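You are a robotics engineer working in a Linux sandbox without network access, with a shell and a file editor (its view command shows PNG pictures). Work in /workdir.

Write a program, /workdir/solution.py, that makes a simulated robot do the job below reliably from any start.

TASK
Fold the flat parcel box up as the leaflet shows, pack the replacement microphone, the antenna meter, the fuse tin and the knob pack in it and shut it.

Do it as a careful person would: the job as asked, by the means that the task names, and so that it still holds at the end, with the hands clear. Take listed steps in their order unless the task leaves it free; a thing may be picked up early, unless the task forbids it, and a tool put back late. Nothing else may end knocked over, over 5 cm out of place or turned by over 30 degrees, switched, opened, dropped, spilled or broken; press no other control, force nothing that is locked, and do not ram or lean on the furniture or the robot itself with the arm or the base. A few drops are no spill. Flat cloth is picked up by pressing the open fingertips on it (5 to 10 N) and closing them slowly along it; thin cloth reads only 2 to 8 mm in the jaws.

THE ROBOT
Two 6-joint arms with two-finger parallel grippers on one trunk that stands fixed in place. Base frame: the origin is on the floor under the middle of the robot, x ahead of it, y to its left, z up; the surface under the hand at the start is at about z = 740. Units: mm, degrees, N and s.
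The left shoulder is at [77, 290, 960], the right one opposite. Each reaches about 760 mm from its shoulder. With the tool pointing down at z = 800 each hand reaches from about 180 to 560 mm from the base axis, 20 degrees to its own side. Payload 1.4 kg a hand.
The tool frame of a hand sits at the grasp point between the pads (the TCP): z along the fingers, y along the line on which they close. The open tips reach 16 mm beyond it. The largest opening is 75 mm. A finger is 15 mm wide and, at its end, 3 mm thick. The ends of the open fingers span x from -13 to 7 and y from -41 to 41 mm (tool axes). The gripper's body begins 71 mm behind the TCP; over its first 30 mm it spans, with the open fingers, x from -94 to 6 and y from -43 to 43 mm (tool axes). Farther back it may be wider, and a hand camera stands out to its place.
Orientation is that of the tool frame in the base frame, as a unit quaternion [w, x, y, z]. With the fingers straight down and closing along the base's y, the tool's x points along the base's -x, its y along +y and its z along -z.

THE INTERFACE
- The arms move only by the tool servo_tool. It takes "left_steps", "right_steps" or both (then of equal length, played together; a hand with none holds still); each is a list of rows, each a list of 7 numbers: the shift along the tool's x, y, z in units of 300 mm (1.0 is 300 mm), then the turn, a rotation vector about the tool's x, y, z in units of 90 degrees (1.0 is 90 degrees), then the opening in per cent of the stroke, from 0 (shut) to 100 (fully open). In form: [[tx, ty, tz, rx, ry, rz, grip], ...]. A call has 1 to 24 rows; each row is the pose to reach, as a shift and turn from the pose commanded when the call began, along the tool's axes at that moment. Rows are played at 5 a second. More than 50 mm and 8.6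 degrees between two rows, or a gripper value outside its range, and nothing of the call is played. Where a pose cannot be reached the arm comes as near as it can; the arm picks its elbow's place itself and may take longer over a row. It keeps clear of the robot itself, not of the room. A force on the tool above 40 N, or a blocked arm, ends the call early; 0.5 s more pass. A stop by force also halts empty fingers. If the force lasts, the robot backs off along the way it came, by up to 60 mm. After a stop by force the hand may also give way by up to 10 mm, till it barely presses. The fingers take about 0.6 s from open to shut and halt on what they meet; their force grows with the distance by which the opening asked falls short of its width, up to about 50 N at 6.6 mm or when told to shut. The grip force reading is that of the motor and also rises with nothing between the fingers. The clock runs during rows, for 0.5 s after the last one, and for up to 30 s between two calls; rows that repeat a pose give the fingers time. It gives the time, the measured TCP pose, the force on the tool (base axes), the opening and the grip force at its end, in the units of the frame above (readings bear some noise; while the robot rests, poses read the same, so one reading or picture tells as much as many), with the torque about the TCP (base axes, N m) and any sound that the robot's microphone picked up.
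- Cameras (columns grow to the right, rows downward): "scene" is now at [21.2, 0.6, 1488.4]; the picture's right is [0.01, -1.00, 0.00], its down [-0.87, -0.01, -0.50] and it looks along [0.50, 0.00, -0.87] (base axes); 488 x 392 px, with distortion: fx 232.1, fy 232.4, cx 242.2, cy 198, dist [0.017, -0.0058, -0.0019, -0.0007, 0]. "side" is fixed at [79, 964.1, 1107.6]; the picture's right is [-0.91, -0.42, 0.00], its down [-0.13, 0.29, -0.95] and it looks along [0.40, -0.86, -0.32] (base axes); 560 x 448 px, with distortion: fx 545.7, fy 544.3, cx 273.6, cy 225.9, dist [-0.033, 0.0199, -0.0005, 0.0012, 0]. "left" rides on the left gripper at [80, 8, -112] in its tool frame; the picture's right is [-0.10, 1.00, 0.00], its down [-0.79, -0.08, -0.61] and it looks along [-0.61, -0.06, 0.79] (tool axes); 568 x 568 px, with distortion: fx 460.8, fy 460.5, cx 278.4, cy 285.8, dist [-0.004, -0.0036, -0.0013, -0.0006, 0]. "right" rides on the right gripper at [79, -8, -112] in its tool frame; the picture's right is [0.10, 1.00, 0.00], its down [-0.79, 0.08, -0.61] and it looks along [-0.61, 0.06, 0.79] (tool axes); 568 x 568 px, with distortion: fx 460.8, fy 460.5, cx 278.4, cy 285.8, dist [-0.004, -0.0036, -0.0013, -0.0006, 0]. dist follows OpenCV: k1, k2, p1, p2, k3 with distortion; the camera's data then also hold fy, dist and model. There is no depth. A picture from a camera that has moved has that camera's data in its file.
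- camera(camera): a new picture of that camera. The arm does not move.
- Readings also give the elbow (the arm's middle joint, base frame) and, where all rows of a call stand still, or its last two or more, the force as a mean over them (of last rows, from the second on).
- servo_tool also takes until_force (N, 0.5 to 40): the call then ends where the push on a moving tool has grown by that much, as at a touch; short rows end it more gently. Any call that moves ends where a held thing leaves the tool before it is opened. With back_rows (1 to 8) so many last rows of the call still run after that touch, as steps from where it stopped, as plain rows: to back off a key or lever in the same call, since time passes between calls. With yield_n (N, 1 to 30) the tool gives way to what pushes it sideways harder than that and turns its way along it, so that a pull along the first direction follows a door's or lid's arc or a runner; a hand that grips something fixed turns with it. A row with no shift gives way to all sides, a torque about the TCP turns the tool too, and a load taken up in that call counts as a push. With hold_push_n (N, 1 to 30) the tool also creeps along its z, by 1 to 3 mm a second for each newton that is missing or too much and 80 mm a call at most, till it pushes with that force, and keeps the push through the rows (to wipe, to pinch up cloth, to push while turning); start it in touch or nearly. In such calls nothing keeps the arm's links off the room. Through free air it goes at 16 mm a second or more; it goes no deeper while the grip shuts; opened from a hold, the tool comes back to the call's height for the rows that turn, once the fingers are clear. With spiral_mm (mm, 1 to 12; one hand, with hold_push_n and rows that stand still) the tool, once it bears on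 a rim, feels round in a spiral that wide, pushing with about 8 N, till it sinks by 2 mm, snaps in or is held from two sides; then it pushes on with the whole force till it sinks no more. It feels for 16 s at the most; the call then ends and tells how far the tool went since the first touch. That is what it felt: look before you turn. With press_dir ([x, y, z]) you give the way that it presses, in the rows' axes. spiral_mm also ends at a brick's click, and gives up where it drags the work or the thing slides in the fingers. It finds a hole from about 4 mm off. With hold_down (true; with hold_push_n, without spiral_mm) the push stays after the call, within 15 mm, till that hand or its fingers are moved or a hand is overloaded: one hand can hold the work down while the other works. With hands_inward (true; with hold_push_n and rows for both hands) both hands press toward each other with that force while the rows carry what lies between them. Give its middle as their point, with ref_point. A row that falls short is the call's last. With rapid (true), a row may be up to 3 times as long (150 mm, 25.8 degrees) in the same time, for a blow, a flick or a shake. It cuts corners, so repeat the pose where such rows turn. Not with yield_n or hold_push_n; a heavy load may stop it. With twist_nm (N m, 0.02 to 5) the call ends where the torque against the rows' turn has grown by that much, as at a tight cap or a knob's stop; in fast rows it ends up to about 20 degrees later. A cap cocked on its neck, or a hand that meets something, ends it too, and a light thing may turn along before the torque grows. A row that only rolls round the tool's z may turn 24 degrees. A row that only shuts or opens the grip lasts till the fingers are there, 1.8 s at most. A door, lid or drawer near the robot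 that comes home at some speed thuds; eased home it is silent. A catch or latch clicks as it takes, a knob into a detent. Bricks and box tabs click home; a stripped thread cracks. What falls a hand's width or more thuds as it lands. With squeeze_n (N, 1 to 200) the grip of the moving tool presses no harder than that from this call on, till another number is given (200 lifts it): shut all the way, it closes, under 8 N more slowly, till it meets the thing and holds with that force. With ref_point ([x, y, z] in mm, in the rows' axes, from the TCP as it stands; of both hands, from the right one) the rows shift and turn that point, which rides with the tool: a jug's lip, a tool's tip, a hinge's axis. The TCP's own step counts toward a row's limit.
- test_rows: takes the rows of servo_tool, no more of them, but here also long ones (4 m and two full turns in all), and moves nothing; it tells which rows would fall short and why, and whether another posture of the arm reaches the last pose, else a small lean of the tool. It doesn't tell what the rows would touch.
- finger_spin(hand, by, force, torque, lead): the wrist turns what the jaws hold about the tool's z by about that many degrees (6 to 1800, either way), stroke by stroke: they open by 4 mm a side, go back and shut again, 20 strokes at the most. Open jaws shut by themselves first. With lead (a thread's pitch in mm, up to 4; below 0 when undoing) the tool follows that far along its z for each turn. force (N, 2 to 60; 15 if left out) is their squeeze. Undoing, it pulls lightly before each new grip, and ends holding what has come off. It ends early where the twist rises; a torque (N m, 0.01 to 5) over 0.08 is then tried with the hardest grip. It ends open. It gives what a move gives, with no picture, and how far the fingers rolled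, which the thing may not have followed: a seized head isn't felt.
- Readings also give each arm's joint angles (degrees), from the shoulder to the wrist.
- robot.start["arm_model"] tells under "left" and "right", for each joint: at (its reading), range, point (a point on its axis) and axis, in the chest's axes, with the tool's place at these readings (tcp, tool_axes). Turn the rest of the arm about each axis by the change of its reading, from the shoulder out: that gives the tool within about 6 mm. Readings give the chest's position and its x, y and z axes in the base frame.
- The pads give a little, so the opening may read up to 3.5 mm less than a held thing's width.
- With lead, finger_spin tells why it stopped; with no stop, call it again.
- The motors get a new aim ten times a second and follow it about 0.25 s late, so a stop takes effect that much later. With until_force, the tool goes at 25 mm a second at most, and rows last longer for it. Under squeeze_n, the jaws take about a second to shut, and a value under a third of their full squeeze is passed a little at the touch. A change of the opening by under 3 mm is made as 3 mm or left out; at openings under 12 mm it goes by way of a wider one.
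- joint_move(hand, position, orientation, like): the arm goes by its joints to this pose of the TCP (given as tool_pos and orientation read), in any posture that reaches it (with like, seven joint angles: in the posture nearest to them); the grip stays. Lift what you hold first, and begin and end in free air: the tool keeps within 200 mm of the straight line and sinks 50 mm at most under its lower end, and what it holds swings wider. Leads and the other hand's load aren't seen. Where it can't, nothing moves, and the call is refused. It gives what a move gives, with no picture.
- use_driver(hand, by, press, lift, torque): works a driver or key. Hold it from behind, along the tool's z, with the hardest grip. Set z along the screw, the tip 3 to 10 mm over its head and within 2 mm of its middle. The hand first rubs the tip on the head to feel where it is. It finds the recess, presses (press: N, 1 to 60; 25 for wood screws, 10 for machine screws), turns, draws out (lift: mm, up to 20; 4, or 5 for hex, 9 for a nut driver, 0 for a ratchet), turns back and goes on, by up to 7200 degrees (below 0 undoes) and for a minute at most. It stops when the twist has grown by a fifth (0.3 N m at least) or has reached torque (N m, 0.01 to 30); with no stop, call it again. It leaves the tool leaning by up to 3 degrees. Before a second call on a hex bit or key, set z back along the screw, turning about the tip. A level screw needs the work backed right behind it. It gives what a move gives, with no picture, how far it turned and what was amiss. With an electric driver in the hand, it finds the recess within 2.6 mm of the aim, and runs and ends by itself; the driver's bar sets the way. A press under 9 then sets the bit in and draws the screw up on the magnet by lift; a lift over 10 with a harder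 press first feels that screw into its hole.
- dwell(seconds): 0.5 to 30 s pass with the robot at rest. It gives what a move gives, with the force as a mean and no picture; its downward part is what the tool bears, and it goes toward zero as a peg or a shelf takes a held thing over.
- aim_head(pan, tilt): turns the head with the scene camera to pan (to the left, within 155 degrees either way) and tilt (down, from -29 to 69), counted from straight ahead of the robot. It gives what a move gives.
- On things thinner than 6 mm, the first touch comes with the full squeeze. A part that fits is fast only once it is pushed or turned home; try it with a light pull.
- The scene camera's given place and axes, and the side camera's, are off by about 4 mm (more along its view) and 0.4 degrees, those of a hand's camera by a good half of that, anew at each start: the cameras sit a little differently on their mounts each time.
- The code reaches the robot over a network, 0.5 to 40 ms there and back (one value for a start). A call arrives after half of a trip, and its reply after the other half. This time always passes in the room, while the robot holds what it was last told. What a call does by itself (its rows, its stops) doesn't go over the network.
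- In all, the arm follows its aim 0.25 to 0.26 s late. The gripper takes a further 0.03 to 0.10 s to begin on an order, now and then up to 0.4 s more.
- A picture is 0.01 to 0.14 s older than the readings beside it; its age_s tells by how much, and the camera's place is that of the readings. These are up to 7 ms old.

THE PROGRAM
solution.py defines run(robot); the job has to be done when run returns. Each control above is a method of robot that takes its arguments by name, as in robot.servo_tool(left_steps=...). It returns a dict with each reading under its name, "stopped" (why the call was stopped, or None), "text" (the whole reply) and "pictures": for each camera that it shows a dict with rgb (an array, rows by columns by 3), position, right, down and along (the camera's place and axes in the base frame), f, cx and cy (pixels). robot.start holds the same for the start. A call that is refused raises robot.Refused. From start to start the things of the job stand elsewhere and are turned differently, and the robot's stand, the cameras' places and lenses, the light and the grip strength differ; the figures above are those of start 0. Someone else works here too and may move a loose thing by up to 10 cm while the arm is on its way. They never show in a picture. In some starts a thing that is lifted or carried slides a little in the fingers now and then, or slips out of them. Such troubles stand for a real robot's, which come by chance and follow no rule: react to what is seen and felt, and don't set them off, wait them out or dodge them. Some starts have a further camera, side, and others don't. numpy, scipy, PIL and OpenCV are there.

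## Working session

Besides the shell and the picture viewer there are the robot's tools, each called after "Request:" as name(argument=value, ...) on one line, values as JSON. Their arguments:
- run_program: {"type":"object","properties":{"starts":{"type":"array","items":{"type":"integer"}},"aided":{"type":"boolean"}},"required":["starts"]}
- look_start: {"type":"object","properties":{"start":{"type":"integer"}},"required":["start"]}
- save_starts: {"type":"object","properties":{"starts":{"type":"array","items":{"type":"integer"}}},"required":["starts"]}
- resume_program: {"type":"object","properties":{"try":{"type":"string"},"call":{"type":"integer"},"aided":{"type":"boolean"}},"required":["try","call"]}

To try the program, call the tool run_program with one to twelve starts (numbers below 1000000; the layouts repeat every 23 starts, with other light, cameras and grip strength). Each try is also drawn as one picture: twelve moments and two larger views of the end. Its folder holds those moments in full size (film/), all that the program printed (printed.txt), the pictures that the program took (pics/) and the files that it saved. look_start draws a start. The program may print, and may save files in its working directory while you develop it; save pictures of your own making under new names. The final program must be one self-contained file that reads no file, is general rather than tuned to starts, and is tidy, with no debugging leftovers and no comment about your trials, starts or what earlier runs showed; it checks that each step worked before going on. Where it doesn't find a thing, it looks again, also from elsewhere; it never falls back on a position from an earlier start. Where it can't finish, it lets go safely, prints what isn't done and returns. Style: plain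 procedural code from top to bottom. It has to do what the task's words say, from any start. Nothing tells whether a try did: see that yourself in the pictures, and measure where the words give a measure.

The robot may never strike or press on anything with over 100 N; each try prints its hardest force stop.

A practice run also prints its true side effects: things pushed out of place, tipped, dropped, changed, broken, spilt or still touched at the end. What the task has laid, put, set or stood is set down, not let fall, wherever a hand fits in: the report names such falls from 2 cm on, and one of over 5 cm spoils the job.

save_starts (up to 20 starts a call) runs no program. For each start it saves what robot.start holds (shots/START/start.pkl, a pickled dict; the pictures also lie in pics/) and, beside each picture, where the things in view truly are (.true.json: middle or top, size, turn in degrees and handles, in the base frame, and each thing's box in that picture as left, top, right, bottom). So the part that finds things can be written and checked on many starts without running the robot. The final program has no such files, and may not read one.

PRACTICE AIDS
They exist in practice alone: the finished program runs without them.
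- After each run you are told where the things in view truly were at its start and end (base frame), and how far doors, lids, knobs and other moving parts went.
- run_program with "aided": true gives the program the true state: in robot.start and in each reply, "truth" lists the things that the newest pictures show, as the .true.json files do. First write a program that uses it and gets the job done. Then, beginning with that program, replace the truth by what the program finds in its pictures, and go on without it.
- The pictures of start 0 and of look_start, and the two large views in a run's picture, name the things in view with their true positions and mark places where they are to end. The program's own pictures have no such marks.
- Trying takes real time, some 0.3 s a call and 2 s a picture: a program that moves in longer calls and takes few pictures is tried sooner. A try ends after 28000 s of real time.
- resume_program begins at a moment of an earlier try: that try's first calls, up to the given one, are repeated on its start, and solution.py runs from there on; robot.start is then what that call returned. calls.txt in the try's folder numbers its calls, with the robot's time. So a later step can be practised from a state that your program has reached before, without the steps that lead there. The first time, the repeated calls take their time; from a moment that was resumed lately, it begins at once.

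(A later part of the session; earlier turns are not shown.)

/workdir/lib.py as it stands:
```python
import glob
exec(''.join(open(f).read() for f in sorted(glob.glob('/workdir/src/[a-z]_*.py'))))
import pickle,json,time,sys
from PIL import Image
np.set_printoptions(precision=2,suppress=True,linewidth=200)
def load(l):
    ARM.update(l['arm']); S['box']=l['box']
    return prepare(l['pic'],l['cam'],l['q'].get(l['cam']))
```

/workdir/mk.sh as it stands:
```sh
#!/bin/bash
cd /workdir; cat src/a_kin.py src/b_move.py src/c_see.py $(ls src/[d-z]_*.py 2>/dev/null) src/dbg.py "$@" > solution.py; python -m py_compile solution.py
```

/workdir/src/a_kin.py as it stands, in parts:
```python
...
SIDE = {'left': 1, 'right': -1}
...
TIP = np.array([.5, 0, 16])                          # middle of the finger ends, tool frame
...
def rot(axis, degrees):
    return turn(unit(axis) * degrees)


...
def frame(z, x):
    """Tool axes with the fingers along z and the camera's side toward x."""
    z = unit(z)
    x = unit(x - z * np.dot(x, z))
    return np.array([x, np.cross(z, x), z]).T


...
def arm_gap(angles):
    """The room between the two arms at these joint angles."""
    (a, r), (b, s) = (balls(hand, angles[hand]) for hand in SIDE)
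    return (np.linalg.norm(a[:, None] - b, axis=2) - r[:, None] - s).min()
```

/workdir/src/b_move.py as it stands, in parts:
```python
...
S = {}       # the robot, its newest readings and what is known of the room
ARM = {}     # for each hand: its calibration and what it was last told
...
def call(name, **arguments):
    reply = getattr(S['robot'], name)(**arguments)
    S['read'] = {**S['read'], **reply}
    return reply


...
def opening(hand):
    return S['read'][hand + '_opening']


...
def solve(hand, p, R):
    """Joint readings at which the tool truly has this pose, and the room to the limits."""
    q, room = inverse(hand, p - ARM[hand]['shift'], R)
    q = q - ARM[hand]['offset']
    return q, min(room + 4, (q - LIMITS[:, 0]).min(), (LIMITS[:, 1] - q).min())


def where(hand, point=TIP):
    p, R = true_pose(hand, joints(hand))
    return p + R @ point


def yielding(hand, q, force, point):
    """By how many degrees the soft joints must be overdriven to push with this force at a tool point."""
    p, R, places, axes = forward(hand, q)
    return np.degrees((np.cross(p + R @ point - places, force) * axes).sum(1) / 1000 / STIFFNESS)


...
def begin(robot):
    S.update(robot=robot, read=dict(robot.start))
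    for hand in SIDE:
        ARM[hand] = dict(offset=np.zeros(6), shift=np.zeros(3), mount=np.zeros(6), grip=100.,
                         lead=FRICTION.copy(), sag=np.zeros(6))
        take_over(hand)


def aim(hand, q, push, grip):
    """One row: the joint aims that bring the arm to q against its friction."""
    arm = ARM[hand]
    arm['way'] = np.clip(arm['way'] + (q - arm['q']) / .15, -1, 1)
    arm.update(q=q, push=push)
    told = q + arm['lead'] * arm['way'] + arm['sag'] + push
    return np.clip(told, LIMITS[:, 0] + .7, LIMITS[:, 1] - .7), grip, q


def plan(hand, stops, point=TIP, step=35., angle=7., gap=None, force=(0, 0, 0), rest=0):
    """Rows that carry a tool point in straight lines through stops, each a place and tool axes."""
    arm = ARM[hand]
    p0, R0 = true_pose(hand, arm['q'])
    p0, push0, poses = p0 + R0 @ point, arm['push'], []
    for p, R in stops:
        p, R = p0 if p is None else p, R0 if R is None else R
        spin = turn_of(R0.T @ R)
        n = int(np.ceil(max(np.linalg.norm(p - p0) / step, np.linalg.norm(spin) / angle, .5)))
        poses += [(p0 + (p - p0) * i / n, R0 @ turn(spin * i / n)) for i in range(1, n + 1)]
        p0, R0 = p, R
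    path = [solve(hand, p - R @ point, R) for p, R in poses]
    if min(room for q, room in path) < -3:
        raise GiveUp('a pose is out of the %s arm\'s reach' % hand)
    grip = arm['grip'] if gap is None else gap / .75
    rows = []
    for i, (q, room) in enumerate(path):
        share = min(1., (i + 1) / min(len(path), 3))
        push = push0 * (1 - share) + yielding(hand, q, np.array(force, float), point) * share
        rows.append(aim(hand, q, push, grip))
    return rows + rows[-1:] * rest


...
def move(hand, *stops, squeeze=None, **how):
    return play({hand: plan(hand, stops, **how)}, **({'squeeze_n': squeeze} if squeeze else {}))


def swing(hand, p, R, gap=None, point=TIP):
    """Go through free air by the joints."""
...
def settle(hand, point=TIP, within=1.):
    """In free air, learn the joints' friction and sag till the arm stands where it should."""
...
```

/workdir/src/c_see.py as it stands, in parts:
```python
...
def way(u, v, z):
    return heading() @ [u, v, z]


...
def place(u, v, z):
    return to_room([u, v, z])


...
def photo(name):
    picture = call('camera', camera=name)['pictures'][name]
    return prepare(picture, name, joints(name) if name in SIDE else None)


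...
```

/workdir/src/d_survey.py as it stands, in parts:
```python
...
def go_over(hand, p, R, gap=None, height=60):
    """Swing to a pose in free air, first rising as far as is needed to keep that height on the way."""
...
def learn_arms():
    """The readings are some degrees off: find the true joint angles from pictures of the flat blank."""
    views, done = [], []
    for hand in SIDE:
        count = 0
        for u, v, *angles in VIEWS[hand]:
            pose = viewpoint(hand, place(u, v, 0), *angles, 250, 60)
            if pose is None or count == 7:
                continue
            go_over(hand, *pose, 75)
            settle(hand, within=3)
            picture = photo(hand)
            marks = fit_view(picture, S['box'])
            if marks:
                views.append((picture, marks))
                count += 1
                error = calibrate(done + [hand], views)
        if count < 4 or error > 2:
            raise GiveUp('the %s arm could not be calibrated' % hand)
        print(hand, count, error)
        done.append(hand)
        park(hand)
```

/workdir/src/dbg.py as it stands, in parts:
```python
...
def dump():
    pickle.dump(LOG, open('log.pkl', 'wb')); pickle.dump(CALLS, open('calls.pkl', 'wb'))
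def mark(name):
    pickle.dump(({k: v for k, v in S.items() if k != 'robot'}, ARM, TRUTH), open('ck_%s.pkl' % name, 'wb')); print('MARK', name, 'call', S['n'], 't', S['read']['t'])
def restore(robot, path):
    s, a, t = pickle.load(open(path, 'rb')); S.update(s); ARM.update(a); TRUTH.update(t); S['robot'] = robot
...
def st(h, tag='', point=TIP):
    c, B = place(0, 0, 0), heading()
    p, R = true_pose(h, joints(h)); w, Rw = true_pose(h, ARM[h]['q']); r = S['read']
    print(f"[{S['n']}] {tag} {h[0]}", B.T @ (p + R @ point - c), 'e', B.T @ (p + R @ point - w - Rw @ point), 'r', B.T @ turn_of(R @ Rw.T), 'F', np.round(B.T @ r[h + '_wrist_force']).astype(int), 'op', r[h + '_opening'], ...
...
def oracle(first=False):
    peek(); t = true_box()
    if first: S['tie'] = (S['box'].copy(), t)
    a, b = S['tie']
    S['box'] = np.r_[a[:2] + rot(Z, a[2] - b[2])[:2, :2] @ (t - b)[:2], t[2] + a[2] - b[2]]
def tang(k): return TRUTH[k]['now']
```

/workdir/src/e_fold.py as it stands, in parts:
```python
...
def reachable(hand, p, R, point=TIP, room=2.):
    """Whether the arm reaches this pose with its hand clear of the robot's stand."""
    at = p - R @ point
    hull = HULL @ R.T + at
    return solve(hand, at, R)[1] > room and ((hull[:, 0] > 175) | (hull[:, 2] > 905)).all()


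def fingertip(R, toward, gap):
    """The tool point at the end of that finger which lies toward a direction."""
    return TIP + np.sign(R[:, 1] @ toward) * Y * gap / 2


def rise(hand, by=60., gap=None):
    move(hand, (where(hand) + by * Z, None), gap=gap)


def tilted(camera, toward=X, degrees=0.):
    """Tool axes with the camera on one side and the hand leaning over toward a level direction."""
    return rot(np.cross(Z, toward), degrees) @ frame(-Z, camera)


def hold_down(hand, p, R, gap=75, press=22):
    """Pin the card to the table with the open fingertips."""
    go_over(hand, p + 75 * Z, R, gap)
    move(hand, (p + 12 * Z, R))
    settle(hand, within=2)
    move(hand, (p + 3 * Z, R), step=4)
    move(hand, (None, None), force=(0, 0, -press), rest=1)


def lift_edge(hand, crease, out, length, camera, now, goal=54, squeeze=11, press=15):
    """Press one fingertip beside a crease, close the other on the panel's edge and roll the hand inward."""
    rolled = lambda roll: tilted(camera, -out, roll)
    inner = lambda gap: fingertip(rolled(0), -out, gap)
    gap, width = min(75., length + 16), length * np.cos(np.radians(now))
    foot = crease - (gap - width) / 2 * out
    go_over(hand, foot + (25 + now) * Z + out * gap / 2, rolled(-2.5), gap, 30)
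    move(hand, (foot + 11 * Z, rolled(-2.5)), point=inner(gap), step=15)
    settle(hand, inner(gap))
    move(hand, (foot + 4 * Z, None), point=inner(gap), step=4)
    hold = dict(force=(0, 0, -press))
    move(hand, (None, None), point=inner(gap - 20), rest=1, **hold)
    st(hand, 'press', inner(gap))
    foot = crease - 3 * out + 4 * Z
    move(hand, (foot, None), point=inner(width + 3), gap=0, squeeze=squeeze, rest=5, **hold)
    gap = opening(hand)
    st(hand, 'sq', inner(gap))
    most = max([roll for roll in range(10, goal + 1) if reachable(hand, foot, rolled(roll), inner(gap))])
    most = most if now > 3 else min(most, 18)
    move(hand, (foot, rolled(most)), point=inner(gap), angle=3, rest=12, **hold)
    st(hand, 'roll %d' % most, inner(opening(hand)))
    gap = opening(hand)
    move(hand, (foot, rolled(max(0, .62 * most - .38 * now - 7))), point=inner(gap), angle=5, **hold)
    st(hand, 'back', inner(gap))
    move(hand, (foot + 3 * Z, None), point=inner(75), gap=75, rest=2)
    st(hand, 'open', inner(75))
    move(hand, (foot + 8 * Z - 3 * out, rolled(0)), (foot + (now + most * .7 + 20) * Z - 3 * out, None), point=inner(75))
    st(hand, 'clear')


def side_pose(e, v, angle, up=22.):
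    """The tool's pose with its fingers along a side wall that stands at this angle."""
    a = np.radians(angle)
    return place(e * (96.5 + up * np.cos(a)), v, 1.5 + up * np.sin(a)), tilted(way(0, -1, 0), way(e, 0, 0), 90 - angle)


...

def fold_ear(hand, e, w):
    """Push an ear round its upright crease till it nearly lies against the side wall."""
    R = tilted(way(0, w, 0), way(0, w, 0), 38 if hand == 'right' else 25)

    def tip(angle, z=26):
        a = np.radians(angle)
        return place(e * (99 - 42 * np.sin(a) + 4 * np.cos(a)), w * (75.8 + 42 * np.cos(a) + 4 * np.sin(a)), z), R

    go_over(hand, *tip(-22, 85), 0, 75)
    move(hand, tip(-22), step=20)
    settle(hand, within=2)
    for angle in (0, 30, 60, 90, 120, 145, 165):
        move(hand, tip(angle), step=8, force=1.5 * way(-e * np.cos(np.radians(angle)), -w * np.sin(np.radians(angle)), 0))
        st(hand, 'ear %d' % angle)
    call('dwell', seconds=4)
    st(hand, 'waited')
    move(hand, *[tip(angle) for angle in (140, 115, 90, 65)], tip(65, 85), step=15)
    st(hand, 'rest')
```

View /workdir/v/a.png

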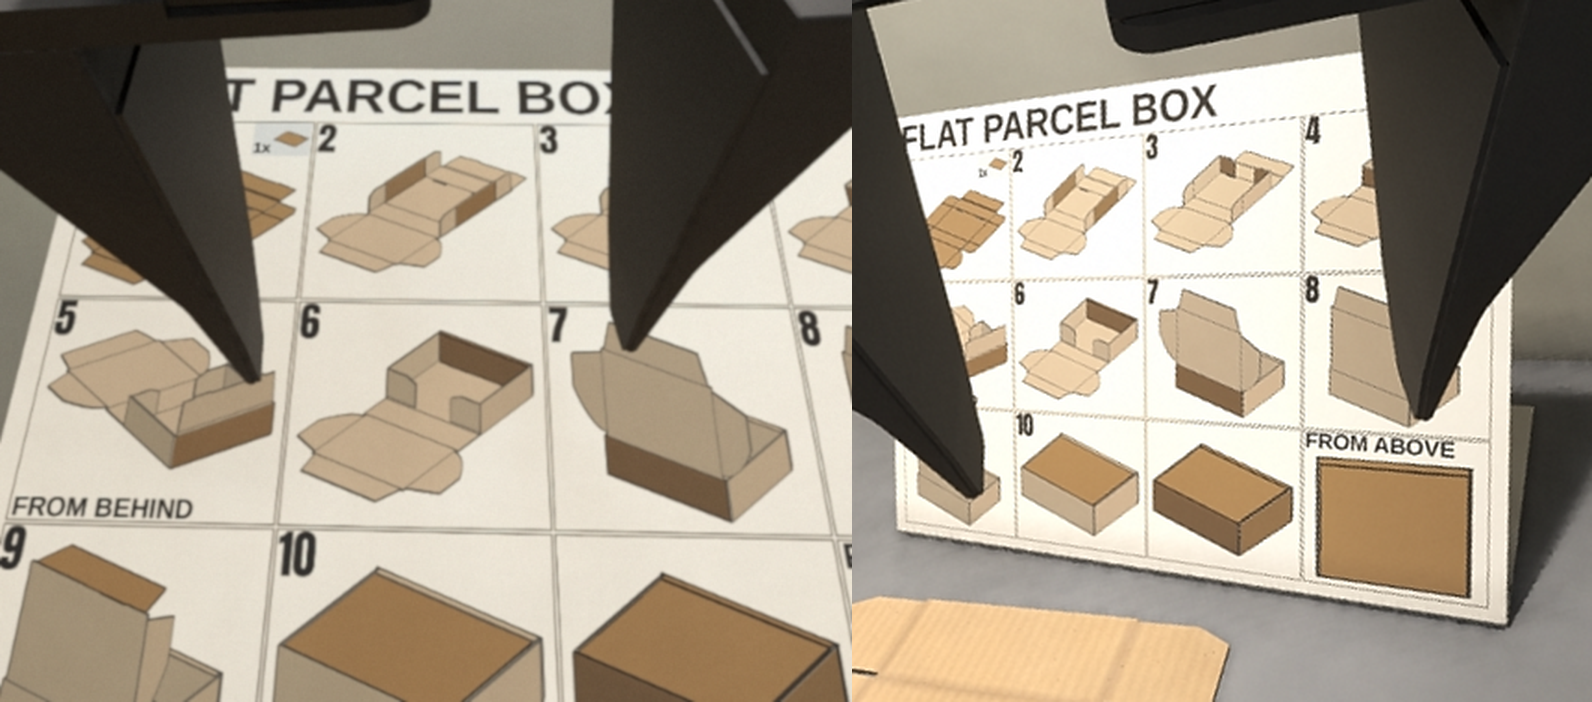

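```bash
cd /workdir && cat t8.py; cat > t9.py <<'EOF'
from lib import *
for h in SIDE: ARM[h]=dict(offset=np.zeros(6),shift=np.zeros(3))
def Q(h,p,R,point=TIP): return solve(h,p-R@point,R)
def ear_pose(e,w,angle,side=86,up=38,out=40):
    s,a=np.radians([side,angle])
    hinge=way(e*np.cos(s),0,np.sin(s)); d=way(0,w,0)*np.cos(a)+way(-e*np.sin(s),0,np.cos(s))*np.sin(a)
    return place(e*96.5,w*75.8,1.5)+up*hinge+out*d, frame(-hinge,e*d)
for box in [(385,180,0),(410,180,0),(385,210,0),(410,210,0),(385,210,10),(410,210,10),(385,210,-10),(360,210,0)]:
    S['box']=np.array(box,float); print(box)
    for hv,lean in ((-195,38),(-195,30)):
      qr,room=Q('right',place(0,hv,3),tilted(way(0,-1,0),way(0,-1,0),lean))
      out=[]
      for w in (-1,1):
        for e in (-1,1):
            qs=[Q('left',*ear_pose(e,w,a)) for a in range(0,145,10)]
            out.append('%d/%d'%(min(r for q,r in qs),min(arm_gap(dict(left=q,right=qr)) for q,r in qs)))
      print('   hold',hv,lean,'room %d'%room,'ears',out)
    for hv in (-112,):
      qr,room=Q('right',place(0,hv,3),tilted(way(0,-1,0),way(0,-1,0),36))
      for cam,lean,v in ((-1,0,40),(1,0,40),(1,20,20),(-1,15,20)):
        R=tilted(way(0,cam,0),way(0,1,0),lean); out=[]
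        for e in (-1,1):
            pad=fingertip(R,way(e,0,0),75)
            qs=[Q('left',place(e*u,v,z),R,pad) for u,z in ((165,4),(140,25),(98,43),(64,28))]
            out.append('%d/%d'%(min(r for q,r in qs),min(arm_gap(dict(left=q,right=qr)) for q,r in qs)))
        print('   sweep hold',hv,'room %d'%room,cam,lean,v,out)
EOF
python t9.py
```

```text
exec(open('lib.py').read())
S['box']=np.array([385,180,0.])
for h in SIDE: ARM[h]=dict(offset=np.zeros(6),shift=np.zeros(3))
def q(h,p,R): return solve(h,p-R@TIP,R)
L=q('left',place(-10,40,0),tilted(way(-1,0,0),way(0,1,0),25)); print(L)
Rr=q('right',place(0,-112,0),tilted(way(0,-1,0),way(0,-1,0),30)); print(Rr)
for hand,w,o in (('right',-1,L),('left',1,Rr)):
  for lean in (22,32,38):
    R = tilted(way(0, w, 0), way(0, w, 0), lean)
    for e in (-1,1):
        out=[]
        for angle,z in ((-22,85),(-22,26),(45,26),(90,26),(165,26),(65,85)):
            a=np.radians(angle); p=place(e * (99 - 42 * np.sin(a) + 4 * np.cos(a)), w * (75.8 + 42 * np.cos(a) + 4 * np.sin(a)), z)
            qq,room=q(hand,p,R); out.append((round(room),round(arm_gap({hand:qq,('left' if hand=='right' else 'right'):o[0]}))))
        print(hand,lean,e,out)
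# the collision seen in run 020
S['box']=np.array([396,188,0.])
Rr=q('right',place(-25,-119,0),tilted(way(0,-1,0),way(-.3,-1,0),30))[0]
for roll in (0,20,30,40,50):
    R=tilted(way(0,-1,0),way(-1,0,0),roll); p=place(99.5,20,4)+R[:,1]*np.sign(R[0,1])*30
    print(roll,arm_gap({'left':q('left',p,R)[0],'right':Rr}))
(385, 180, 0)
   hold -195 38 room 56 ears ['41/-29', '4/1', '28/101', '31/136']
   hold -195 30 room 64 ears ['41/-25', '4/-17', '28/86', '31/122']
   sweep hold -112 room 62 -1 0 40 ['17/30', '22/30']
   sweep hold -112 room 62 1 0 40 ['30/19', '36/19']
   sweep hold -112 room 62 1 20 20 ['23/34', '38/34']
   sweep hold -112 room 62 -1 15 20 ['21/54', '26/54']
(410, 180, 0)
   hold -195 38 room 56 ears ['43/-29', '5/1', '33/101', '26/136']
   hold -195 30 room 63 ears ['43/-25', '5/-17', '33/86', '26/122']
   sweep hold -112 room 61 -1 0 40 ['18/30', '22/30']
   sweep hold -112 room 61 1 0 40 ['36/19', '30/19']
   sweep hold -112 room 61 1 20 20 ['29/34', '36/34']
   sweep hold -112 room 61 -1 15 20 ['25/54', '26/54']
(385, 210, 0)
   hold -195 38 room 58 ears ['44/-29', '7/0', '29/101', '30/136']
   hold -195 30 room 65 ears ['44/-25', '7/-17', '29/86', '30/122']
   sweep hold -112 room 63 -1 0 40 ['22/30', '27/30']
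   sweep hold -112 room 63 1 0 40 ['27/19', '37/19']
   sweep hold -112 room 63 1 20 20 ['22/34', '34/34']
   sweep hold -112 room 63 -1 15 20 ['22/54', '30/54']
(410, 210, 0)
   hold -195 38 room 57 ears ['48/-29', '8/0', '35/101', '26/136']
   hold -195 30 room 64 ears ['48/-25', '8/-17', '35/86', '26/122']
   sweep hold -112 room 62 -1 0 40 ['26/30', '27/30']
   sweep hold -112 room 62 1 0 40 ['32/19', '32/19']
   sweep hold -112 room 62 1 20 20 ['28/34', '34/34']
   sweep hold -112 room 62 -1 15 20 ['28/54', '30/54']
(385, 210, 10)
   hold -195 38 room 53 ears ['35/-29', '0/4', '22/101', '34/136']
   hold -195 30 room 57 ears ['35/-25', '0/-17', '22/86', '34/122']
   sweep hold -112 room 58 -1 0 40 ['9/30', '17/30']
   sweep hold -112 room 58 1 0 40 ['30/19', '39/19']
   sweep hold -112 room 58 1 20 20 ['21/34', '42/34']
   sweep hold -112 room 58 -1 15 20 ['16/54', '21/54']
(410, 210, 10)
   hold -195 38 room 53 ears ['37/-29', '1/5', '28/101', '29/136']
   hold -195 30 room 52 ears ['37/-25', '1/-16', '28/86', '29/122']
   sweep hold -112 room 54 -1 0 40 ['10/30', '17/30']
   sweep hold -112 room 54 1 0 40 ['35/19', '33/19']
   sweep hold -112 room 54 1 20 20 ['27/34', '42/34']
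   sweep hold -112 room 54 -1 15 20 ['16/54', '21/54']
(385, 210, -10)
   hold -195 38 room 55 ears ['43/-29', '15/1', '37/101', '23/136']
   hold -195 30 room 63 ears ['43/-25', '15/-17', '37/86', '23/122']
   sweep hold -112 room 70 -1 0 40 ['26/30', '34/30']
   sweep hold -112 room 70 1 0 40 ['25/19', '32/19']
   sweep hold -112 room 70 1 20 20 ['25/34', '26/34']
   sweep hold -112 room 70 -1 15 20 ['29/54', '35/54']
(360, 210, 0)
   hold -195 38 room 59 ears ['39/-29', '6/0', '24/101', '30/136']
   hold -195 30 room 65 ears ['39/-25', '6/-17', '24/86', '30/122']
   sweep hold -112 room 64 -1 0 40 ['16/30', '27/30']
   sweep hold -112 room 64 1 0 40 ['22/19', '40/19']
   sweep hold -112 room 64 1 20 20 ['16/34', '35/34']
   sweep hold -112 room 64 -1 15 20 ['16/54', '30/54']
```

```bash
cd /workdir && cat > t9.py <<'EOF'
from lib import *
for h in SIDE: ARM[h]=dict(offset=np.zeros(6),shift=np.zeros(3))
def Q(h,p,R,point=TIP): return solve(h,p-R@point,R)
def ear_pose(e,w,angle,side=86,up=38,out=40):
    s,a=np.radians([side,angle])
    hinge=way(e*np.cos(s),0,np.sin(s)); d=way(0,w,0)*np.cos(a)+way(-e*np.sin(s),0,np.cos(s))*np.sin(a)
    return place(e*96.5,w*75.8,1.5)+up*hinge+out*d, frame(-hinge,e*d)
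for box in [(385,180,-5),(410,210,-5)]:
    S['box']=np.array(box,float); print(box)
    for e in (-1,1):
      qs=[Q('left',*ear_pose(e,-1,a)) for a in range(0,145,10)]
      for hu in (-75,-40,0,40,75):
        out=[]
        for az in (-60,-30,0,30):
          d=rot(Z,az)@way(0,-1,0)
          qr,room=Q('right',place(hu,-195,3),tilted(d,d,36))
          out.append('%d/%d'%(room,min(arm_gap(dict(left=q,right=qr)) for q,r in qs)))
        print('   ear',e,'hold',hu,out)
EOF
python t9.py
```

```text
(385, 180, -5)
   ear -1 hold -75 ['40/-47', '36/-53', '42/-40', '47/-33']
   ear -1 hold -40 ['44/-57', '42/-50', '49/-29', '42/-31']
   ear -1 hold 0 ['50/-54', '49/-30', '57/-29', '38/-21']
   ear -1 hold 40 ['57/-40', '57/-20', '59/-18', '34/-2']
   ear -1 hold 75 ['64/-13', '65/4', '58/5', '31/20']
   ear 1 hold -75 ['40/63', '36/50', '42/35', '47/-4']
   ear 1 hold -40 ['44/38', '42/33', '49/13', '42/-21']
   ear 1 hold 0 ['50/8', '49/10', '57/-4', '38/-33']
   ear 1 hold 40 ['57/-12', '57/-3', '59/-12', '34/-27']
   ear 1 hold 75 ['64/-19', '65/-10', '58/-10', '31/-15']
(410, 210, -5)
   ear -1 hold -75 ['50/-47', '46/-47', '52/-38', '48/-33']
   ear -1 hold -40 ['54/-56', '52/-48', '59/-29', '44/-31']
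   ear -1 hold 0 ['61/-55', '59/-29', '62/-29', '39/-21']
   ear -1 hold 40 ['68/-40', '68/-20', '60/-18', '36/-2']
   ear -1 hold 75 ['71/-14', '71/4', '59/5', '33/20']
   ear 1 hold -75 ['50/63', '46/50', '52/36', '48/-4']
   ear 1 hold -40 ['54/38', '52/33', '59/13', '44/-22']
   ear 1 hold 0 ['61/8', '59/10', '62/-3', '39/-33']
   ear 1 hold 40 ['68/-13', '68/-3', '60/-12', '36/-28']
   ear 1 hold 75 ['71/-20', '71/-10', '59/-11', '33/-15']
```

```bash
cd /workdir && python - <<'EOF'
s=open('src/e_fold.py').read()
s=s[:s.index('def fold_ear')]
s=s.replace("goal=54, squeeze=11, press=15","goal=44, squeeze=10, press=13")
s+='''def sweep_side(e, now, v=20, most=140):
    """With the blank held down, draw a side wall up and over with the pad of the outer finger."""
    hand, out = 'left', way(e, 0, 0)
    R = tilted(way(0, -1, 0), way(0, 1, 0), 12)
    pad = fingertip(R, out, 75)
    drop = np.clip(61 * np.sin(np.radians(now)) - 4, 0, 18)

    def tip(angle, wide=0.):
        c, s = np.cos(np.radians(angle)), np.sin(np.radians(angle))
        if angle < 90:
            return place(e * (96.5 + 61 * c + 1.5 * s + wide), v, max(4., 61 * s - drop)), R
        return place(e * (96.5 + (61 - drop) * c + 1.5 * s + wide), v, (61 - drop) * s - 1.5 * c + 1.5), R

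    go_over(hand, tip(now, 9)[0] + R @ (TIP - pad) + 70 * Z, R, 75)
    move(hand, tip(now, 9), point=pad, step=15)
    settle(hand, pad, 2)
    st(hand, 'behind', pad)
    push = dict(point=pad, force=-3.5 * out)
    move(hand, tip(now), step=3, rest=2, **push)
    st(hand, 'touch', pad)
    for a, b in ((now, 45), (45, 70), (70, 100), (100, most)):
        if b > now:
            move(hand, *[tip(angle) for angle in np.linspace(max(a, now), b, 7)[1:]], **push)
            st(hand, 'sweep %d' % b, pad)
    call('dwell', seconds=6)
    st(hand, 'waited', pad)
    move(hand, *[tip(angle) for angle in np.linspace(most, 70, 9)[1:]], tip(70, 8), point=pad)
    move(hand, (tip(70, 8)[0] + 50 * Z, R), point=pad)
    st(hand, 'rest', pad)


def ear_pose(e, w, angle, side=86, up=38, out=40):
    """The tool's pose with an ear between its fingers."""
    s, a = np.radians([side, angle])
    crease = way(e * np.cos(s), 0, np.sin(s))
    along = way(0, w, 0) * np.cos(a) + way(-e * np.sin(s), 0, np.cos(s)) * np.sin(a)
    return place(e * 96.5, w * 75.8, 1.5) + up * crease + out * along, frame(-crease, e * along)


def fold_ear(e, w, side, now=0, most=142):
    hand = 'left'
    p, R = ear_pose(e, w, now)
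    p = ear_pose(e, w, now, side, 46)[0] - 8 * Z
    go_over(hand, p + 50 * Z, R, 44, 75)
    move(hand, (p, R), step=12)
    settle(hand, within=2)
    st(hand, 'around')
    move(hand, (None, None), gap=0, squeeze=20, rest=4)
    st(hand, 'gripped')
    for a, b in ((now, 50), (50, 100), (100, most)):
        move(hand, *[ear_pose(e, w, angle) for angle in np.linspace(a, b, 9)])
        st(hand, 'ear %d' % b)
    call('dwell', seconds=4)
    st(hand, 'waited')
    move(hand, *[ear_pose(e, w, angle) for angle in np.linspace(most, .62 * most - 6, 9)[1:]])
    move(hand, (None, None), gap=30, rest=1)
    rise(hand, 45)
    st(hand, 'rest')


def hold_at(u, v, azimuth=0, lean=36):
    toward = rot(Z, azimuth) @ way(0, -1, 0)
    hold_down('right', place(u, v, 0), tilted(toward, toward, lean), 20)
    st('right', 'hold')

'''
open('src/e_fold.py','w').write(s)
EOF
cat > dev/x9.py <<'EOF'
def run(robot):
    begin(robot); restore(robot, '/workdir/runs/021_start7/ck_near.pkl')
    try:
        for _ in range(3):
            now = tang('right side')
            if now > 14: break
            lift_edge('left', place(96.5, 20, 0), way(1, 0, 0), 61, way(0, -1, 0), now); oracle()
        mark('pinched')
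        rise('left', 40)
        hold_at(0, -112)
        sweep_side(1, tang('right side')); oracle()
        sweep_side(-1, tang('left side')); oracle()
        mark('sides')
        rise('left', 30); swing('left', place(0, 90, 130), tilted(way(0, 1, 0)))
        rise('right', 40); hold_at(75, -192, 30)
        fold_ear(-1, -1, tang('left side')); oracle()
        swing('left', place(0, 40, 130), tilted(way(0, 1, 0)))
        rise('right', 40); hold_at(-60, -192, -30)
        fold_ear(1, -1, tang('right side')); oracle()
        mark('front')
        fold_ear(-1, 1, tang('left side')); oracle()
        fold_ear(1, 1, tang('right side')); oracle()
        mark('ears')
    finally: dump()
EOF
./mk.sh dev/x9.py
```

```text
(no output)
```

Request:
resume_program(try="021_start7", call=162, aided=true)

```text
start 7: the program crashed; ended at 373 s after 98 calls; force stops 3, the hardest at 40 N; side effects: pz box inner is still touched; pz box left front ear is still touched; picture: runs/022_start7/film.png
truly, at the start (base frame, mm): flat parcel box middle [440.0, 136.0, 741.0], turned 7.0 degrees; replacement microphone middle [419.0, -250.0, 752.0], turned -96.0 degrees; flat parcel box inside top [440.0, 138.0, 743.0], turned 7.0 degrees; antenna meter middle [541.0, -155.0, 751.0], turned 112.0 degrees; fuse tin middle [448.0, -146.0, 749.0], turned 87.0 degrees; knob pack middle [325.0, -83.0, 750.0], turned -172.0 degrees; flat parcel box left side middle [314.0, 121.0, 741.0], turned to 0.0 degrees (shut 90.0, open 0.0); flat parcel box left front ear middle [326.0, 17.0, 741.0], turned to -0.0 degrees (shut 90.0, open 0.0); flat parcel box left back ear middle [302.0, 226.0, 741.0], turned to 0.0 degrees (shut 90.0, open 0.0); flat parcel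 box inner wall middle [461.0, -40.0, 741.0], turned to -0.0 degrees (shut 90.0, open 0.0); flat parcel box front wall middle [453.0, 27.0, 741.0], turned to -0.0 degrees (shut 90.0, open 0.0); flat parcel box back wall middle [427.0, 245.0, 741.0], turned to -0.0 degrees (shut 90.0, open 0.0); flat parcel box wall top middle [457.0, -7.0, 741.0], turned to -0.0 degrees (shut 90.0, open 0.0); flat parcel box left lid wing middle [300.0, 339.0, 741.0], turned to 0.0 degrees (shut 90.0, open 0.0); flat parcel box right side middle [566.0, 151.0, 741.0], turned to -0.0 degrees (shut 90.0, open 0.0); flat parcel box lid middle [415.0, 349.0, 741.0], turned to 0.0 degrees (shut 90.0, open 0.0)
truly, at the end (base frame, mm): flat parcel box middle [384.0, 171.0, 742.0], turned -1.0 degrees; replacement microphone middle [419.0, -250.0, 752.0], turned -96.0 degrees; flat parcel box inside top [384.0, 172.0, 743.0], turned -1.0 degrees; antenna meter middle [541.0, -155.0, 751.0], turned 112.0 degrees; fuse tin middle [448.0, -146.0, 749.0], turned 87.0 degrees; knob pack middle [325.0, -83.0, 750.0], turned -172.0 degrees; flat parcel box left front ear middle [284.0, 66.0, 772.0], turned to 0.9 degrees (shut 90.0, open 0.0); flat parcel box inner wall middle [383.0, -7.0, 742.0], turned to 0.0 degrees (shut 90.0, open 0.0); flat parcel box wall top middle [383.0, 27.0, 742.0], turned to -0.1 degrees (shut 90.0, open 0.0); flat parcel box right front ear middle [510.0, 64.0, 742.0], turned to 0.5 degrees (shut 90.0, open 0.0); flat parcel box front wall middle [383.0, 61.0, 742.0], turned to -0.1 degrees (shut 90.0, open 0.0); flat parcel box left side middle [285.0, 171.0, 772.0], turned to 84.5 degrees (shut 90.0, open 0.0); flat parcel box right side middle [512.0, 169.0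, 742.0], turned to 0.1 degrees (shut 90.0, open 0.0); flat parcel box left back ear middle [286.0, 277.0, 772.0], turned to -0.9 degrees (shut 90.0, open 0.0); flat parcel box back wall middle [385.0, 280.0, 742.0], turned to -0.0 degrees (shut 90.0, open 0.0); flat parcel box right back ear middle [512.0, 274.0, 742.0], turned to 0.8 degrees (shut 90.0, open 0.0)
truly, parts that move: flat parcel box left side turns from 90 (shut) to 0 (open) degrees: 0 at the start, 0 to 138.4 on the way, 84.5 at the end; flat parcel box left front ear turns from 90 (shut) to 0 (open) degrees: -0 at the start, -5.4 to 0.9 on the way, 0.9 at the end; flat parcel box left back ear turns from 90 (shut) to 0 (open) degrees: 0 at the start, -5.5 to 0.2 on the way, -0.9 at the end; flat parcel box inner wall turns from 90 (shut) to 0 (open) degrees: -0 at the start, -0 to 0.1 on the way, 0 at the end; flat parcel box front wall turns from 90 (shut) to 0 (open) degrees: -0 at the start, -0.1 to 0.4 on the way, -0.1 at the end; flat parcel box back wall turns from 90 (shut) to 0 (open) degrees: -0 at the start, -0.7 to 2 on the way, -0 at the end; flat parcel box wall top turns from 90 (shut) to 0 (open) degrees: -0 at the start, -0.1 to 0.5 on the way, -0.1 at the end; flat parcel box left lid wing turns from 90 (shut) to 0 (open) degrees: 0 at the start, 0 to 0.2 on the way, 0.1 at the end
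LS=75 RBE=0 box [386, 173, 741] 0 0 
[223] waited l [23.6 20.1 37.5] e [-27.1   0.1  -4.4] r [0.1 5.9 0.3] F [ 3  0 -1] op 74.9 0.0 LS=75 RBE=0 box [386, 173, 741] 0 0 
[225] rest l [134.9  15.  117.2] e [ 8.1 -5.   9.8] r [-0.5 -2.6 -0.6] F [-1  0 -1] op 74.9 0.0 LS=75 RBE=0 box [386, 173, 741] 0 0 
[232] behind l [-121.4   19.7   42.1] e [ 0.9 -0.3  1. ] r [-0.1 -0.4 -0.3] F [ 2  1 -2] op 74.9 0.0 LS=75 RBE=0? box [386, 173, 741] 0 0 
[233] touch l [-99.6  17.8  44.8] e [13.7 -2.2  3.8] r [-0.3 -2.9 -0.4] F [-4  0  1] op 74.9 0.0 LS=88 RBE=0? box [386, 173, 741] 0 0 
[234] sweep 100 l [-80.   17.3  45.7] e [10.5 -2.7  1.6] r [-0.4 -2.5  0. ] F [-6 -1  1] op 74.9 0.0 BW=0 LS=114 RBE=0 box [386, 173, 742] 0 0 
[235] sweep 140 l [-63.7  17.3  36.3] e [ 0.8 -2.7  6. ] r [-0.9 -1.1 -0.7] F [-7  1  4] op 74.9 0.1 LBE=-1 LFE=-2 LS=136 RBE=0 box [386, 173, 741] 0 0 
[236] waited l [-62.5  16.7  35.9] e [ 2.  -3.3  5.6] r [-1.1 -1.1 -0.7] F [-7  0  4] op 74.9 0.1 LBE=-5 LFE=-5 LS=138 RBE=0 box [386, 173, 741] 0 0 
[238] rest l [-115.2   15.3   93.8] e [11.6 -4.7  4.5] r [-1.5 -2.8  0.8] F [ 0  1 -1] op 74.9 0.0 LBE=0 LFE=0 LS=81 RBE=0? box [386, 173, 741] 0 0 
MARK sides call 239 t 342.8
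[253] hold r [  72.8 -192.2    0.4] e [-2.2 -0.2 -2.6] r [-0.6  0.   0.3] F [ 1  0 23] op 19.6 0.1 LBE=0 LFE=0? LS=81 RBE=0 box [384, 170, 742] -1 0 
[259] around l [-102.4 -117.1   39.1] e [ 0.9 -1.3  0.1] r [-0.2 -0.2  0.2] F [ 1 -3 -2] op 45.1 0.1 LBE=0 LFE=0 LS=81 RBE=0 box [384, 171, 742] -1 0 ROOM 26
[260] gripped l [-101.5 -115.9   38.9] e [ 1.8 -0.1 -0.1] r [-0.1 -0.5  0.5] F [ 2 -3 -1] op 2.4 22.6 LBE=0 LFE=0 LS=84 RBE=0 box [384, 171, 742] -1 0 ROOM 26
Traceback (most recent call last):
  File "solution.py", line 883, in run
    fold_ear(-1, -1, tang('left side')); oracle()
    ~~~~~~~~^^^^^^^^^^^^^^^^^^^^^^^^^^^
  File "solution.py", line 803, in fold_ear
    move(hand, *[ear_pose(e, w, angle) for angle in np.linspace(a, b, 9)])
    ~~~~^^^^^^^^^^^^^^^^^^^^^^^^^^^^^^^^^^^^^^^^^^^^^^^^^^^^^^^^^^^^^^^^^^
  File "solution.py", line 240, in move
    return play({hand: plan(hand, stops, **how)}, **({'squeeze_n': squeeze} if squeeze else {}))
  File "solution.py", line 214, in play
    raise GiveUp('the arms would touch')
<run_path>.GiveUp: the arms would touch
```

```bash
cd /workdir && cut -c1-200 runs/022_start7/printed.txt | head -60
```

```text
[171] press l [87.8 21.7 -1. ] e [-1.7  1.7 -5. ] r [-0.1  0.  -0.1] F [ 0  0 17] op 74.9 0.1 LS=76 RBE=0 box [384, 173, 741] -1 0 
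[172] sq l [89.9 22.1 -0.3] e [-2.   2.1 -4.4] r [-0.4 -0.2 -0.2] F [ 4 -1 10] op 67.2 6.2 LS=76 RBE=0 box [384, 173, 741] -1 0 
[173] roll 18 l [100.8  25.4   1.5] e [-24.7   5.4 -12.9] r [2.2 3.6 1.1] F [-1  0  4] op 0.0 16.1 LS=75 RBE=0 box [387, 173, 741] 0 0 
[174] back l [99.6 25.1 -0.3] e [ 6.1  5.1 -4.3] r [ 1.1 -1.   1.5] F [-2  2 15] op 0.0 16.1 LS=75 RBE=0 box [387, 173, 741] 0 0 
[175] open l [92.7 24.5  1.5] e [-0.8  4.5 -5.5] r [0.5 0.3 0.6] F [-5  1  1] op 74.9 0.1 LS=75 RBE=0 box [387, 173, 741] 0 0 
[176] clear l [131.7  22.7  37. ] e [3.7 2.7 0.3] r [ 0.2 -0.8  0.5] F [ 0 -1 -2] op 74.9 0.0 LS=75 RBE=0 box [387, 173, 741] 0 0 
[184] press l [93.4 19.6 -1. ] e [ 3.9 -0.4 -5. ] r [-0.2 -0.9 -0.1] F [-1  0 13] op 74.9 0.0 LS=75 RBE=0 box [387, 173, 741] 0 0 
  NOTE 185 stopped in row 6 (left hand): the force on the tool passed its limit at 40 N (the readings are from after the stop); the commanded pose is now the measured one []
[185] sq l [106.9  20.3   0.5] e [-0. -0.  0.] r [0. 0. 0.] F [2 1 3] op 51.4 0.0 LS=75 RBE=1 box [386, 173, 741] 0 0 
[186] roll 18 l [109.2  22.4   1.1] e [ -8.8   2.4 -10.8] r [1. 1. 2.] F [ 3 -2  4] op 0.0 26.2 LS=75 RBE=1 box [387, 173, 741] 0 0 
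[187] back l [106.8  22.2  -0.6] e [13.3  2.2 -4.6] r [ 0.4 -2.8  2.2] F [-2  0 10] op 0.0 26.2 LS=75 RBE=1 box [387, 173, 741] 0 0 
[188] open l [94.  20.1  6.7] e [ 0.5  0.1 -0.3] r [-0.  -0.2  0.2] F [-4  1  1] op 74.9 0.1 LS=75 RBE=1 box [386, 173, 741] 0 0 
[189] clear l [129.9  19.3  38.5] e [ 1.9 -0.7  1.8] r [-0.1 -0.6  0. ] F [ 1  0 -2] op 74.9 0.1 LS=75 RBE=1 box [386, 173, 741] 0 0 
  NOTE 199 stopped in row 2 (left hand): the force on the tool passed its limit at 40 N (the readings are from after the stop); the commanded pose is now the measured one []
[199] press l [92.2 20.   0.3] e [ 0.  0. -0.] r [0. 0. 0.] F [1 1 2] op 74.9 0.0 LS=75 RBE=1 box [386, 173, 741] 0 0 
[200] sq l [101.8  22.6  -0.3] e [ 3.   2.6 -4.1] r [ 0.6 -1.   0.7] F [0 0 7] op 53.5 0.2 LS=75 RBE=0 box [385, 173, 741] 0 0 
[201] roll 18 l [105.6  24.5   0.9] e [-13.3   4.5 -11.3] r [1.  2.2 1.9] F [ 1 -1  5] op 0.0 25.1 LS=75 RBE=0 box [387, 173, 741] 0 0 
[202] back l [104.6  23.2   0.1] e [11.1  3.2 -3.9] r [ 0.5 -2.3  1.9] F [-3  0 11] op 0.0 24.6 LS=75 RBE=0 box [387, 173, 741] 0 0 
[203] open l [96.5 18.9 10.3] e [ 3.  -1.1  3.3] r [-0.4 -0.6  0. ] F [-5  1  1] op 74.9 0.0 LS=75 RBE=0 box [386, 173, 741] 0 0 
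[204] clear l [128.6  19.8  33.8] e [ 0.6 -0.2 -2.8] r [-0.2 -0.2  0. ] F [-1  1  0] op 74.9 0.1 LS=75 RBE=0 box [386, 173, 741] 0 0 
MARK pinched call 205 t 286.1
[213] hold r [  -4.2 -112.    -0.7] e [-4.2  0.  -3.7] r [-0.3  0.7  0.3] F [-2  0 24] op 19.6 0.1 LS=75 RBE=0 box [386, 173, 741] 0 0 
[217] behind l [165.9  20.4   2.9] e [-0.6  0.4 -1.1] r [-0.1  0.1 -0.1] F [-5  0  1] op 74.9 0.0 LS=75 RBE=0 box [386, 173, 741] 0 0 
[218] touch l [145.   20.2   1.4] e [-12.5   0.2  -2.6] r [-0.1  2.6 -0.2] F [ 5  0 -1] op 74.9 0.0 LS=75 RBE=0 box [386, 173, 741] 0 0 
[219] sweep 45 l [118.3  19.2  37.4] e [-22.4  -0.8  -5.8] r [-0.1  5.  -0.5] F [ 6  0 -1] op 74.9 0.0 LS=75 RBE=0 box [386, 173, 741] 0 0 
[220] sweep 70 l [93.6 19.8 52.2] e [-25.2  -0.2  -5.1] r [0.2 6.  0.5] F [ 4  1 -1] op 74.9 0.0 LS=75 RBE=0 box [386, 173, 741] 0 0 
[221] sweep 100 l [60.1 19.5 57.3] e [-27.3  -0.5  -4.5] r [0.1 6.3 0.5] F [4 0 0] op 74.9 0.1 LS=75 RBE=0 box [386, 173, 741] 0 0 
[222] sweep 140 l [22.3 20.2 37.1] e [-28.4   0.2  -4.8] r [0.2 6.3 0.3] F [ 3  0 -1] op 74.9 0.1 LS=75 RBE=0 box [386, 173, 741] 0 0 
[223] waited l [23.6 20.1 37.5] e [-27.1   0.1  -4.4] r [0.1 5.9 0.3] F [ 3  0 -1] op 74.9 0.0 LS=75 RBE=0 box [386, 173, 741] 0 0 
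[225] rest l [134.9  15.  117.2] e [ 8.1 -5.   9.8] r [-0.5 -2.6 -0.6] F [-1  0 -1] op 74.9 0.0 LS=75 RBE=0 box [386, 173, 741] 0 0 
[232] behind l [-121.4   19.7   42.1] e [ 0.9 -0.3  1. ] r [-0.1 -0.4 -0.3] F [ 2  1 -2] op 74.9 0.0 LS=75 RBE=0? box [386, 173, 741] 0 0 
[233] touch l [-99.6  17.8  44.8] e [13.7 -2.2  3.8] r [-0.3 -2.9 -0.4] F [-4  0  1] op 74.9 0.0 LS=88 RBE=0? box [386, 173, 741] 0 0 
[234] sweep 100 l [-80.   17.3  45.7] e [10.5 -2.7  1.6] r [-0.4 -2.5  0. ] F [-6 -1  1] op 74.9 0.0 BW=0 LS=114 RBE=0 box [386, 173, 742] 0 0 
[235] sweep 140 l [-63.7  17.3  36.3] e [ 0.8 -2.7  6. ] r [-0.9 -1.1 -0.7] F [-7  1  4] op 74.9 0.1 LBE=-1 LFE=-2 LS=136 RBE=0 box [386, 173, 741] 0 0 
[236] waited l [-62.5  16.7  35.9] e [ 2.  -3.3  5.6] r [-1.1 -1.1 -0.7] F [-7  0  4] op 74.9 0.1 LBE=-5 LFE=-5 LS=138 RBE=0 box [386, 173, 741] 0 0 
[238] rest l [-115.2   15.3   93.8] e [11.6 -4.7  4.5] r [-1.5 -2.8  0.8] F [ 0  1 -1] op 74.9 0.0 LBE=0 LFE=0 LS=81 RBE=0? box [386, 173, 741] 0 0 
MARK sides call 239 t 342.8
[253] hold r [  72.8 -192.2    0.4] e [-2.2 -0.2 -2.6] r [-0.6  0.   0.3] F [ 1  0 23] op 19.6 0.1 LBE=0 LFE=0? LS=81 RBE=0 box [384, 170, 742] -1 0 
[259] around l [-102.4 -117.1   39.1] e [ 0.9 -1.3  0.1] r [-0.2 -0.2  0.2] F [ 1 -3 -2] op 45.1 0.1 LBE=0 LFE=0 LS=81 RBE=0 box [384, 171, 742] -1 0 ROOM 26
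[260] gripped l [-101.5 -115.9   38.9] e [ 1.8 -0.1 -0.1] r [-0.1 -0.5  0.5] F [ 2 -3 -1] op 2.4 22.6 LBE=0 LFE=0 LS=84 RBE=0 box [384, 171, 742] -1 0 ROOM 26
Traceback (most recent call last):
  File "solution.py", line 883, in run
    fold_ear(-1, -1, tang('left side')); oracle()
    ~~~~~~~~^^^^^^^^^^^^^^^^^^^^^^^^^^^
  File "solution.py", line 803, in fold_ear
    move(hand, *[ear_pose(e, w, angle) for angle in np.linspace(a, b, 9)])
    ~~~~^^^^^^^^^^^^^^^^^^^^^^^^^^^^^^^^^^^^^^^^^^^^^^^^^^^^^^^^^^^^^^^^^^
  File "solution.py", line 240, in move
    return play({hand: plan(hand, stops, **how)}, **({'squeeze_n': squeeze} if squeeze else {}))
  File "solution.py", line 214, in play
    raise GiveUp('the arms would touch')
<run_path>.GiveUp: the arms would touch
```

```bash
cd /workdir && python - <<'EOF'
s=open('src/b_move.py').read()
s=s.replace("arm['way'] = np.clip(arm['way'] + (q - arm['q']) / .15, -1, 1)","arm['way'] = np.clip(arm['way'] + (q + push - arm['q'] - arm['push']) / .15, -1, 1)")
s=s.replace("def plan(hand, stops, point=TIP, step=35., angle=7., gap=None, force=(0, 0, 0), rest=0):","def plan(hand, stops, point=TIP, step=35., angle=7., gap=None, force=(0, 0, 0), rest=0, rows=1):")
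s=s.replace("np.linalg.norm(spin) / angle, .5)))","np.linalg.norm(spin) / angle, rows)))")
s=s.replace("""    rows = []
    for i, (q, room) in enumerate(path):
        share = min(1., (i + 1) / min(len(path), 3))
        push = push0 * (1 - share) + yielding(hand, q, np.array(force, float), point) * share
        rows.append(aim(hand, q, push, grip))
    return rows + rows[-1:] * rest""","""    aims = []
    for i, (q, room) in enumerate(path):
        share = min(1., (i + 1) / min(len(path), max(rows, 3)))
        push = push0 * (1 - share) + yielding(hand, q, np.array(force, float), point) * share
        aims.append(aim(hand, q, push, grip))
    return aims + aims[-1:] * rest""")
open('src/b_move.py','w').write(s)
s=open('src/e_fold.py').read()
a=s.index('def hold_down'); b=s.index('def side_pose')
s=s[:a]+'''def touch_down(hand, p, press, point=TIP):
    """Lower a tool point slowly onto a surface at about p and press on it. Gives the place where it rests."""
    move(hand, (p + 5 * Z, None), point=point, step=3)
    move(hand, (p - 3 * Z, None), point=point, step=1.5, force=(0, 0, -press / 3))
    p = np.r_[p[:2], where(hand, point)[2]]
    move(hand, (p, None), point=point, force=(0, 0, -press), rows=5)
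    return p


def hold_down(hand, p, R, gap=75, press=20):
    """Pin the card to the table with the fingertips."""
    go_over(hand, p + 75 * Z, R, gap)
    move(hand, (p + 14 * Z, R))
    settle(hand, within=2)
    touch_down(hand, p + 3 * Z, press)


def lift_edge(hand, crease, out, length, camera, now, goal=44, squeeze=8, press=12):
    """Press one fingertip beside a crease, close the other on the panel's edge and roll the hand inward."""
    rolled = lambda roll: tilted(camera, -out, roll)
    inner = lambda gap: fingertip(rolled(0), -out, gap)
    width = length * np.cos(np.radians(now)) + 1.5 * np.sin(np.radians(now))
    gap = min(74., width + 13)
    foot = crease - 5 * out + 3 * Z
    go_over(hand, foot + (25 + now) * Z + out * gap / 2, rolled(-2.5), gap, 30)
    move(hand, (foot + 10 * Z, rolled(-2.5)), point=inner(gap), step=15)
    settle(hand, inner(gap))
    photo(hand)
    foot = touch_down(hand, foot, press, inner(gap))
    st(hand, 'press', inner(gap))
    hold = dict(force=(0, 0, -press))
    foot = foot + 2 * out
    for g in np.linspace(gap, width + 1, 4)[1:]:
        move(hand, (foot, None), point=inner(g), gap=g, squeeze=200, rows=2, **hold)
        st(hand, 'close', inner(opening(hand)))
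    move(hand, (None, None), point=inner(g), gap=0, squeeze=squeeze, rest=2, **hold)
    gap = opening(hand)
    st(hand, 'sq', inner(gap))
    most = max([roll for roll in range(10, goal + 1) if reachable(hand, foot, rolled(roll), inner(gap))])
    most = most if now > 3 else min(most, 20)
    move(hand, (foot, rolled(most)), point=inner(gap), angle=2.5, rest=10, **hold)
    st(hand, 'roll %d' % most, inner(opening(hand)))
    gap = opening(hand)
    move(hand, (foot, rolled(max(0, .62 * most - .38 * now - 7))), point=inner(gap), angle=5, **hold)
    st(hand, 'back', inner(gap))
    move(hand, (foot + 3 * Z, None), point=inner(75), gap=75, rest=2)
    move(hand, (foot + 8 * Z - 3 * out, rolled(0)), (foot + (now + most * .7 + 20) * Z - 3 * out, None), point=inner(75))
    st(hand, 'clear')


'''+s[b:]
s=s.replace("""    go_over(hand, p + 50 * Z, R, 44, 75)
""","""    go_over(hand, p + 50 * Z, R, 44, 75)
    photo(hand)
""")
s=s.replace("""    rise(hand, 45)
    st(hand, 'rest')""","""    rise(hand, 45)
    photo(hand)
    st(hand, 'rest')""")
s=s.replace("""    move(hand, tip(now, 9), point=pad, step=15)
""","""    photo(hand)
    move(hand, tip(now, 9), point=pad, step=15)
""")
s=s.replace("""    move(hand, (tip(70, 8)[0] + 50 * Z, R), point=pad)
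""","""    move(hand, (tip(70, 8)[0] + 50 * Z, R), point=pad)
    photo(hand)
""")
s=s.replace("tilted(toward, toward, lean), 20)","tilted(toward, toward, lean), 0)")
open('src/e_fold.py','w').write(s)
EOF
cat > t9.py <<'EOF'
from lib import *
for h in SIDE: ARM[h]=dict(offset=np.zeros(6),shift=np.zeros(3))
def Q(h,p,R,point=TIP): return solve(h,p-R@point,R)
S['box']=np.array((385,180,0),float)
for hu,hv,az,lean in ((75,-192,30,36),(82,-198,30,40),(82,-198,45,40),(82,-198,15,42),(82,-198,0,42)):
    d=rot(Z,az)@way(0,-1,0)
    qr,room=Q('right',place(hu,hv,3),tilted(d,d,lean))
    for out in (40,30):
      print(hu,hv,az,lean,'room %d'%room,[int(arm_gap(dict(left=Q('left',*ear_pose(-1,-1,a,out=out))[0],right=qr))) for a in range(0,145,10)])
EOF
python t9.py
```

```text
75 -192 30 36 room 24 [48, 30, 19, 19, 25, 27, 21, 18, 27, 39, 54, 72, 91, 100, 111]
75 -192 30 36 room 24 [49, 35, 27, 29, 35, 36, 31, 27, 32, 43, 57, 73, 91, 98, 107]
82 -198 30 40 room 21 [60, 44, 35, 36, 42, 43, 37, 35, 43, 55, 70, 88, 107, 117, 127]
82 -198 30 40 room 21 [63, 50, 44, 46, 52, 52, 47, 43, 49, 60, 74, 89, 107, 115, 124]
82 -198 45 40 room -6 [52, 54, 46, 47, 51, 53, 47, 46, 50, 57, 67, 81, 98, 118, 131]
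82 -198 45 40 room -6 [62, 60, 55, 56, 61, 63, 57, 55, 58, 64, 73, 86, 100, 118, 130]
82 -198 15 42 room 40 [57, 40, 29, 28, 35, 36, 31, 28, 35, 50, 69, 87, 99, 109, 119]
82 -198 15 42 room 40 [59, 45, 37, 38, 44, 46, 41, 37, 41, 53, 69, 87, 100, 107, 116]
82 -198 0 42 room 50 [55, 36, 23, 19, 25, 27, 25, 19, 24, 38, 57, 75, 89, 98, 108]
82 -198 0 42 room 50 [56, 40, 30, 29, 35, 37, 35, 28, 31, 42, 58, 76, 89, 97, 105]
```

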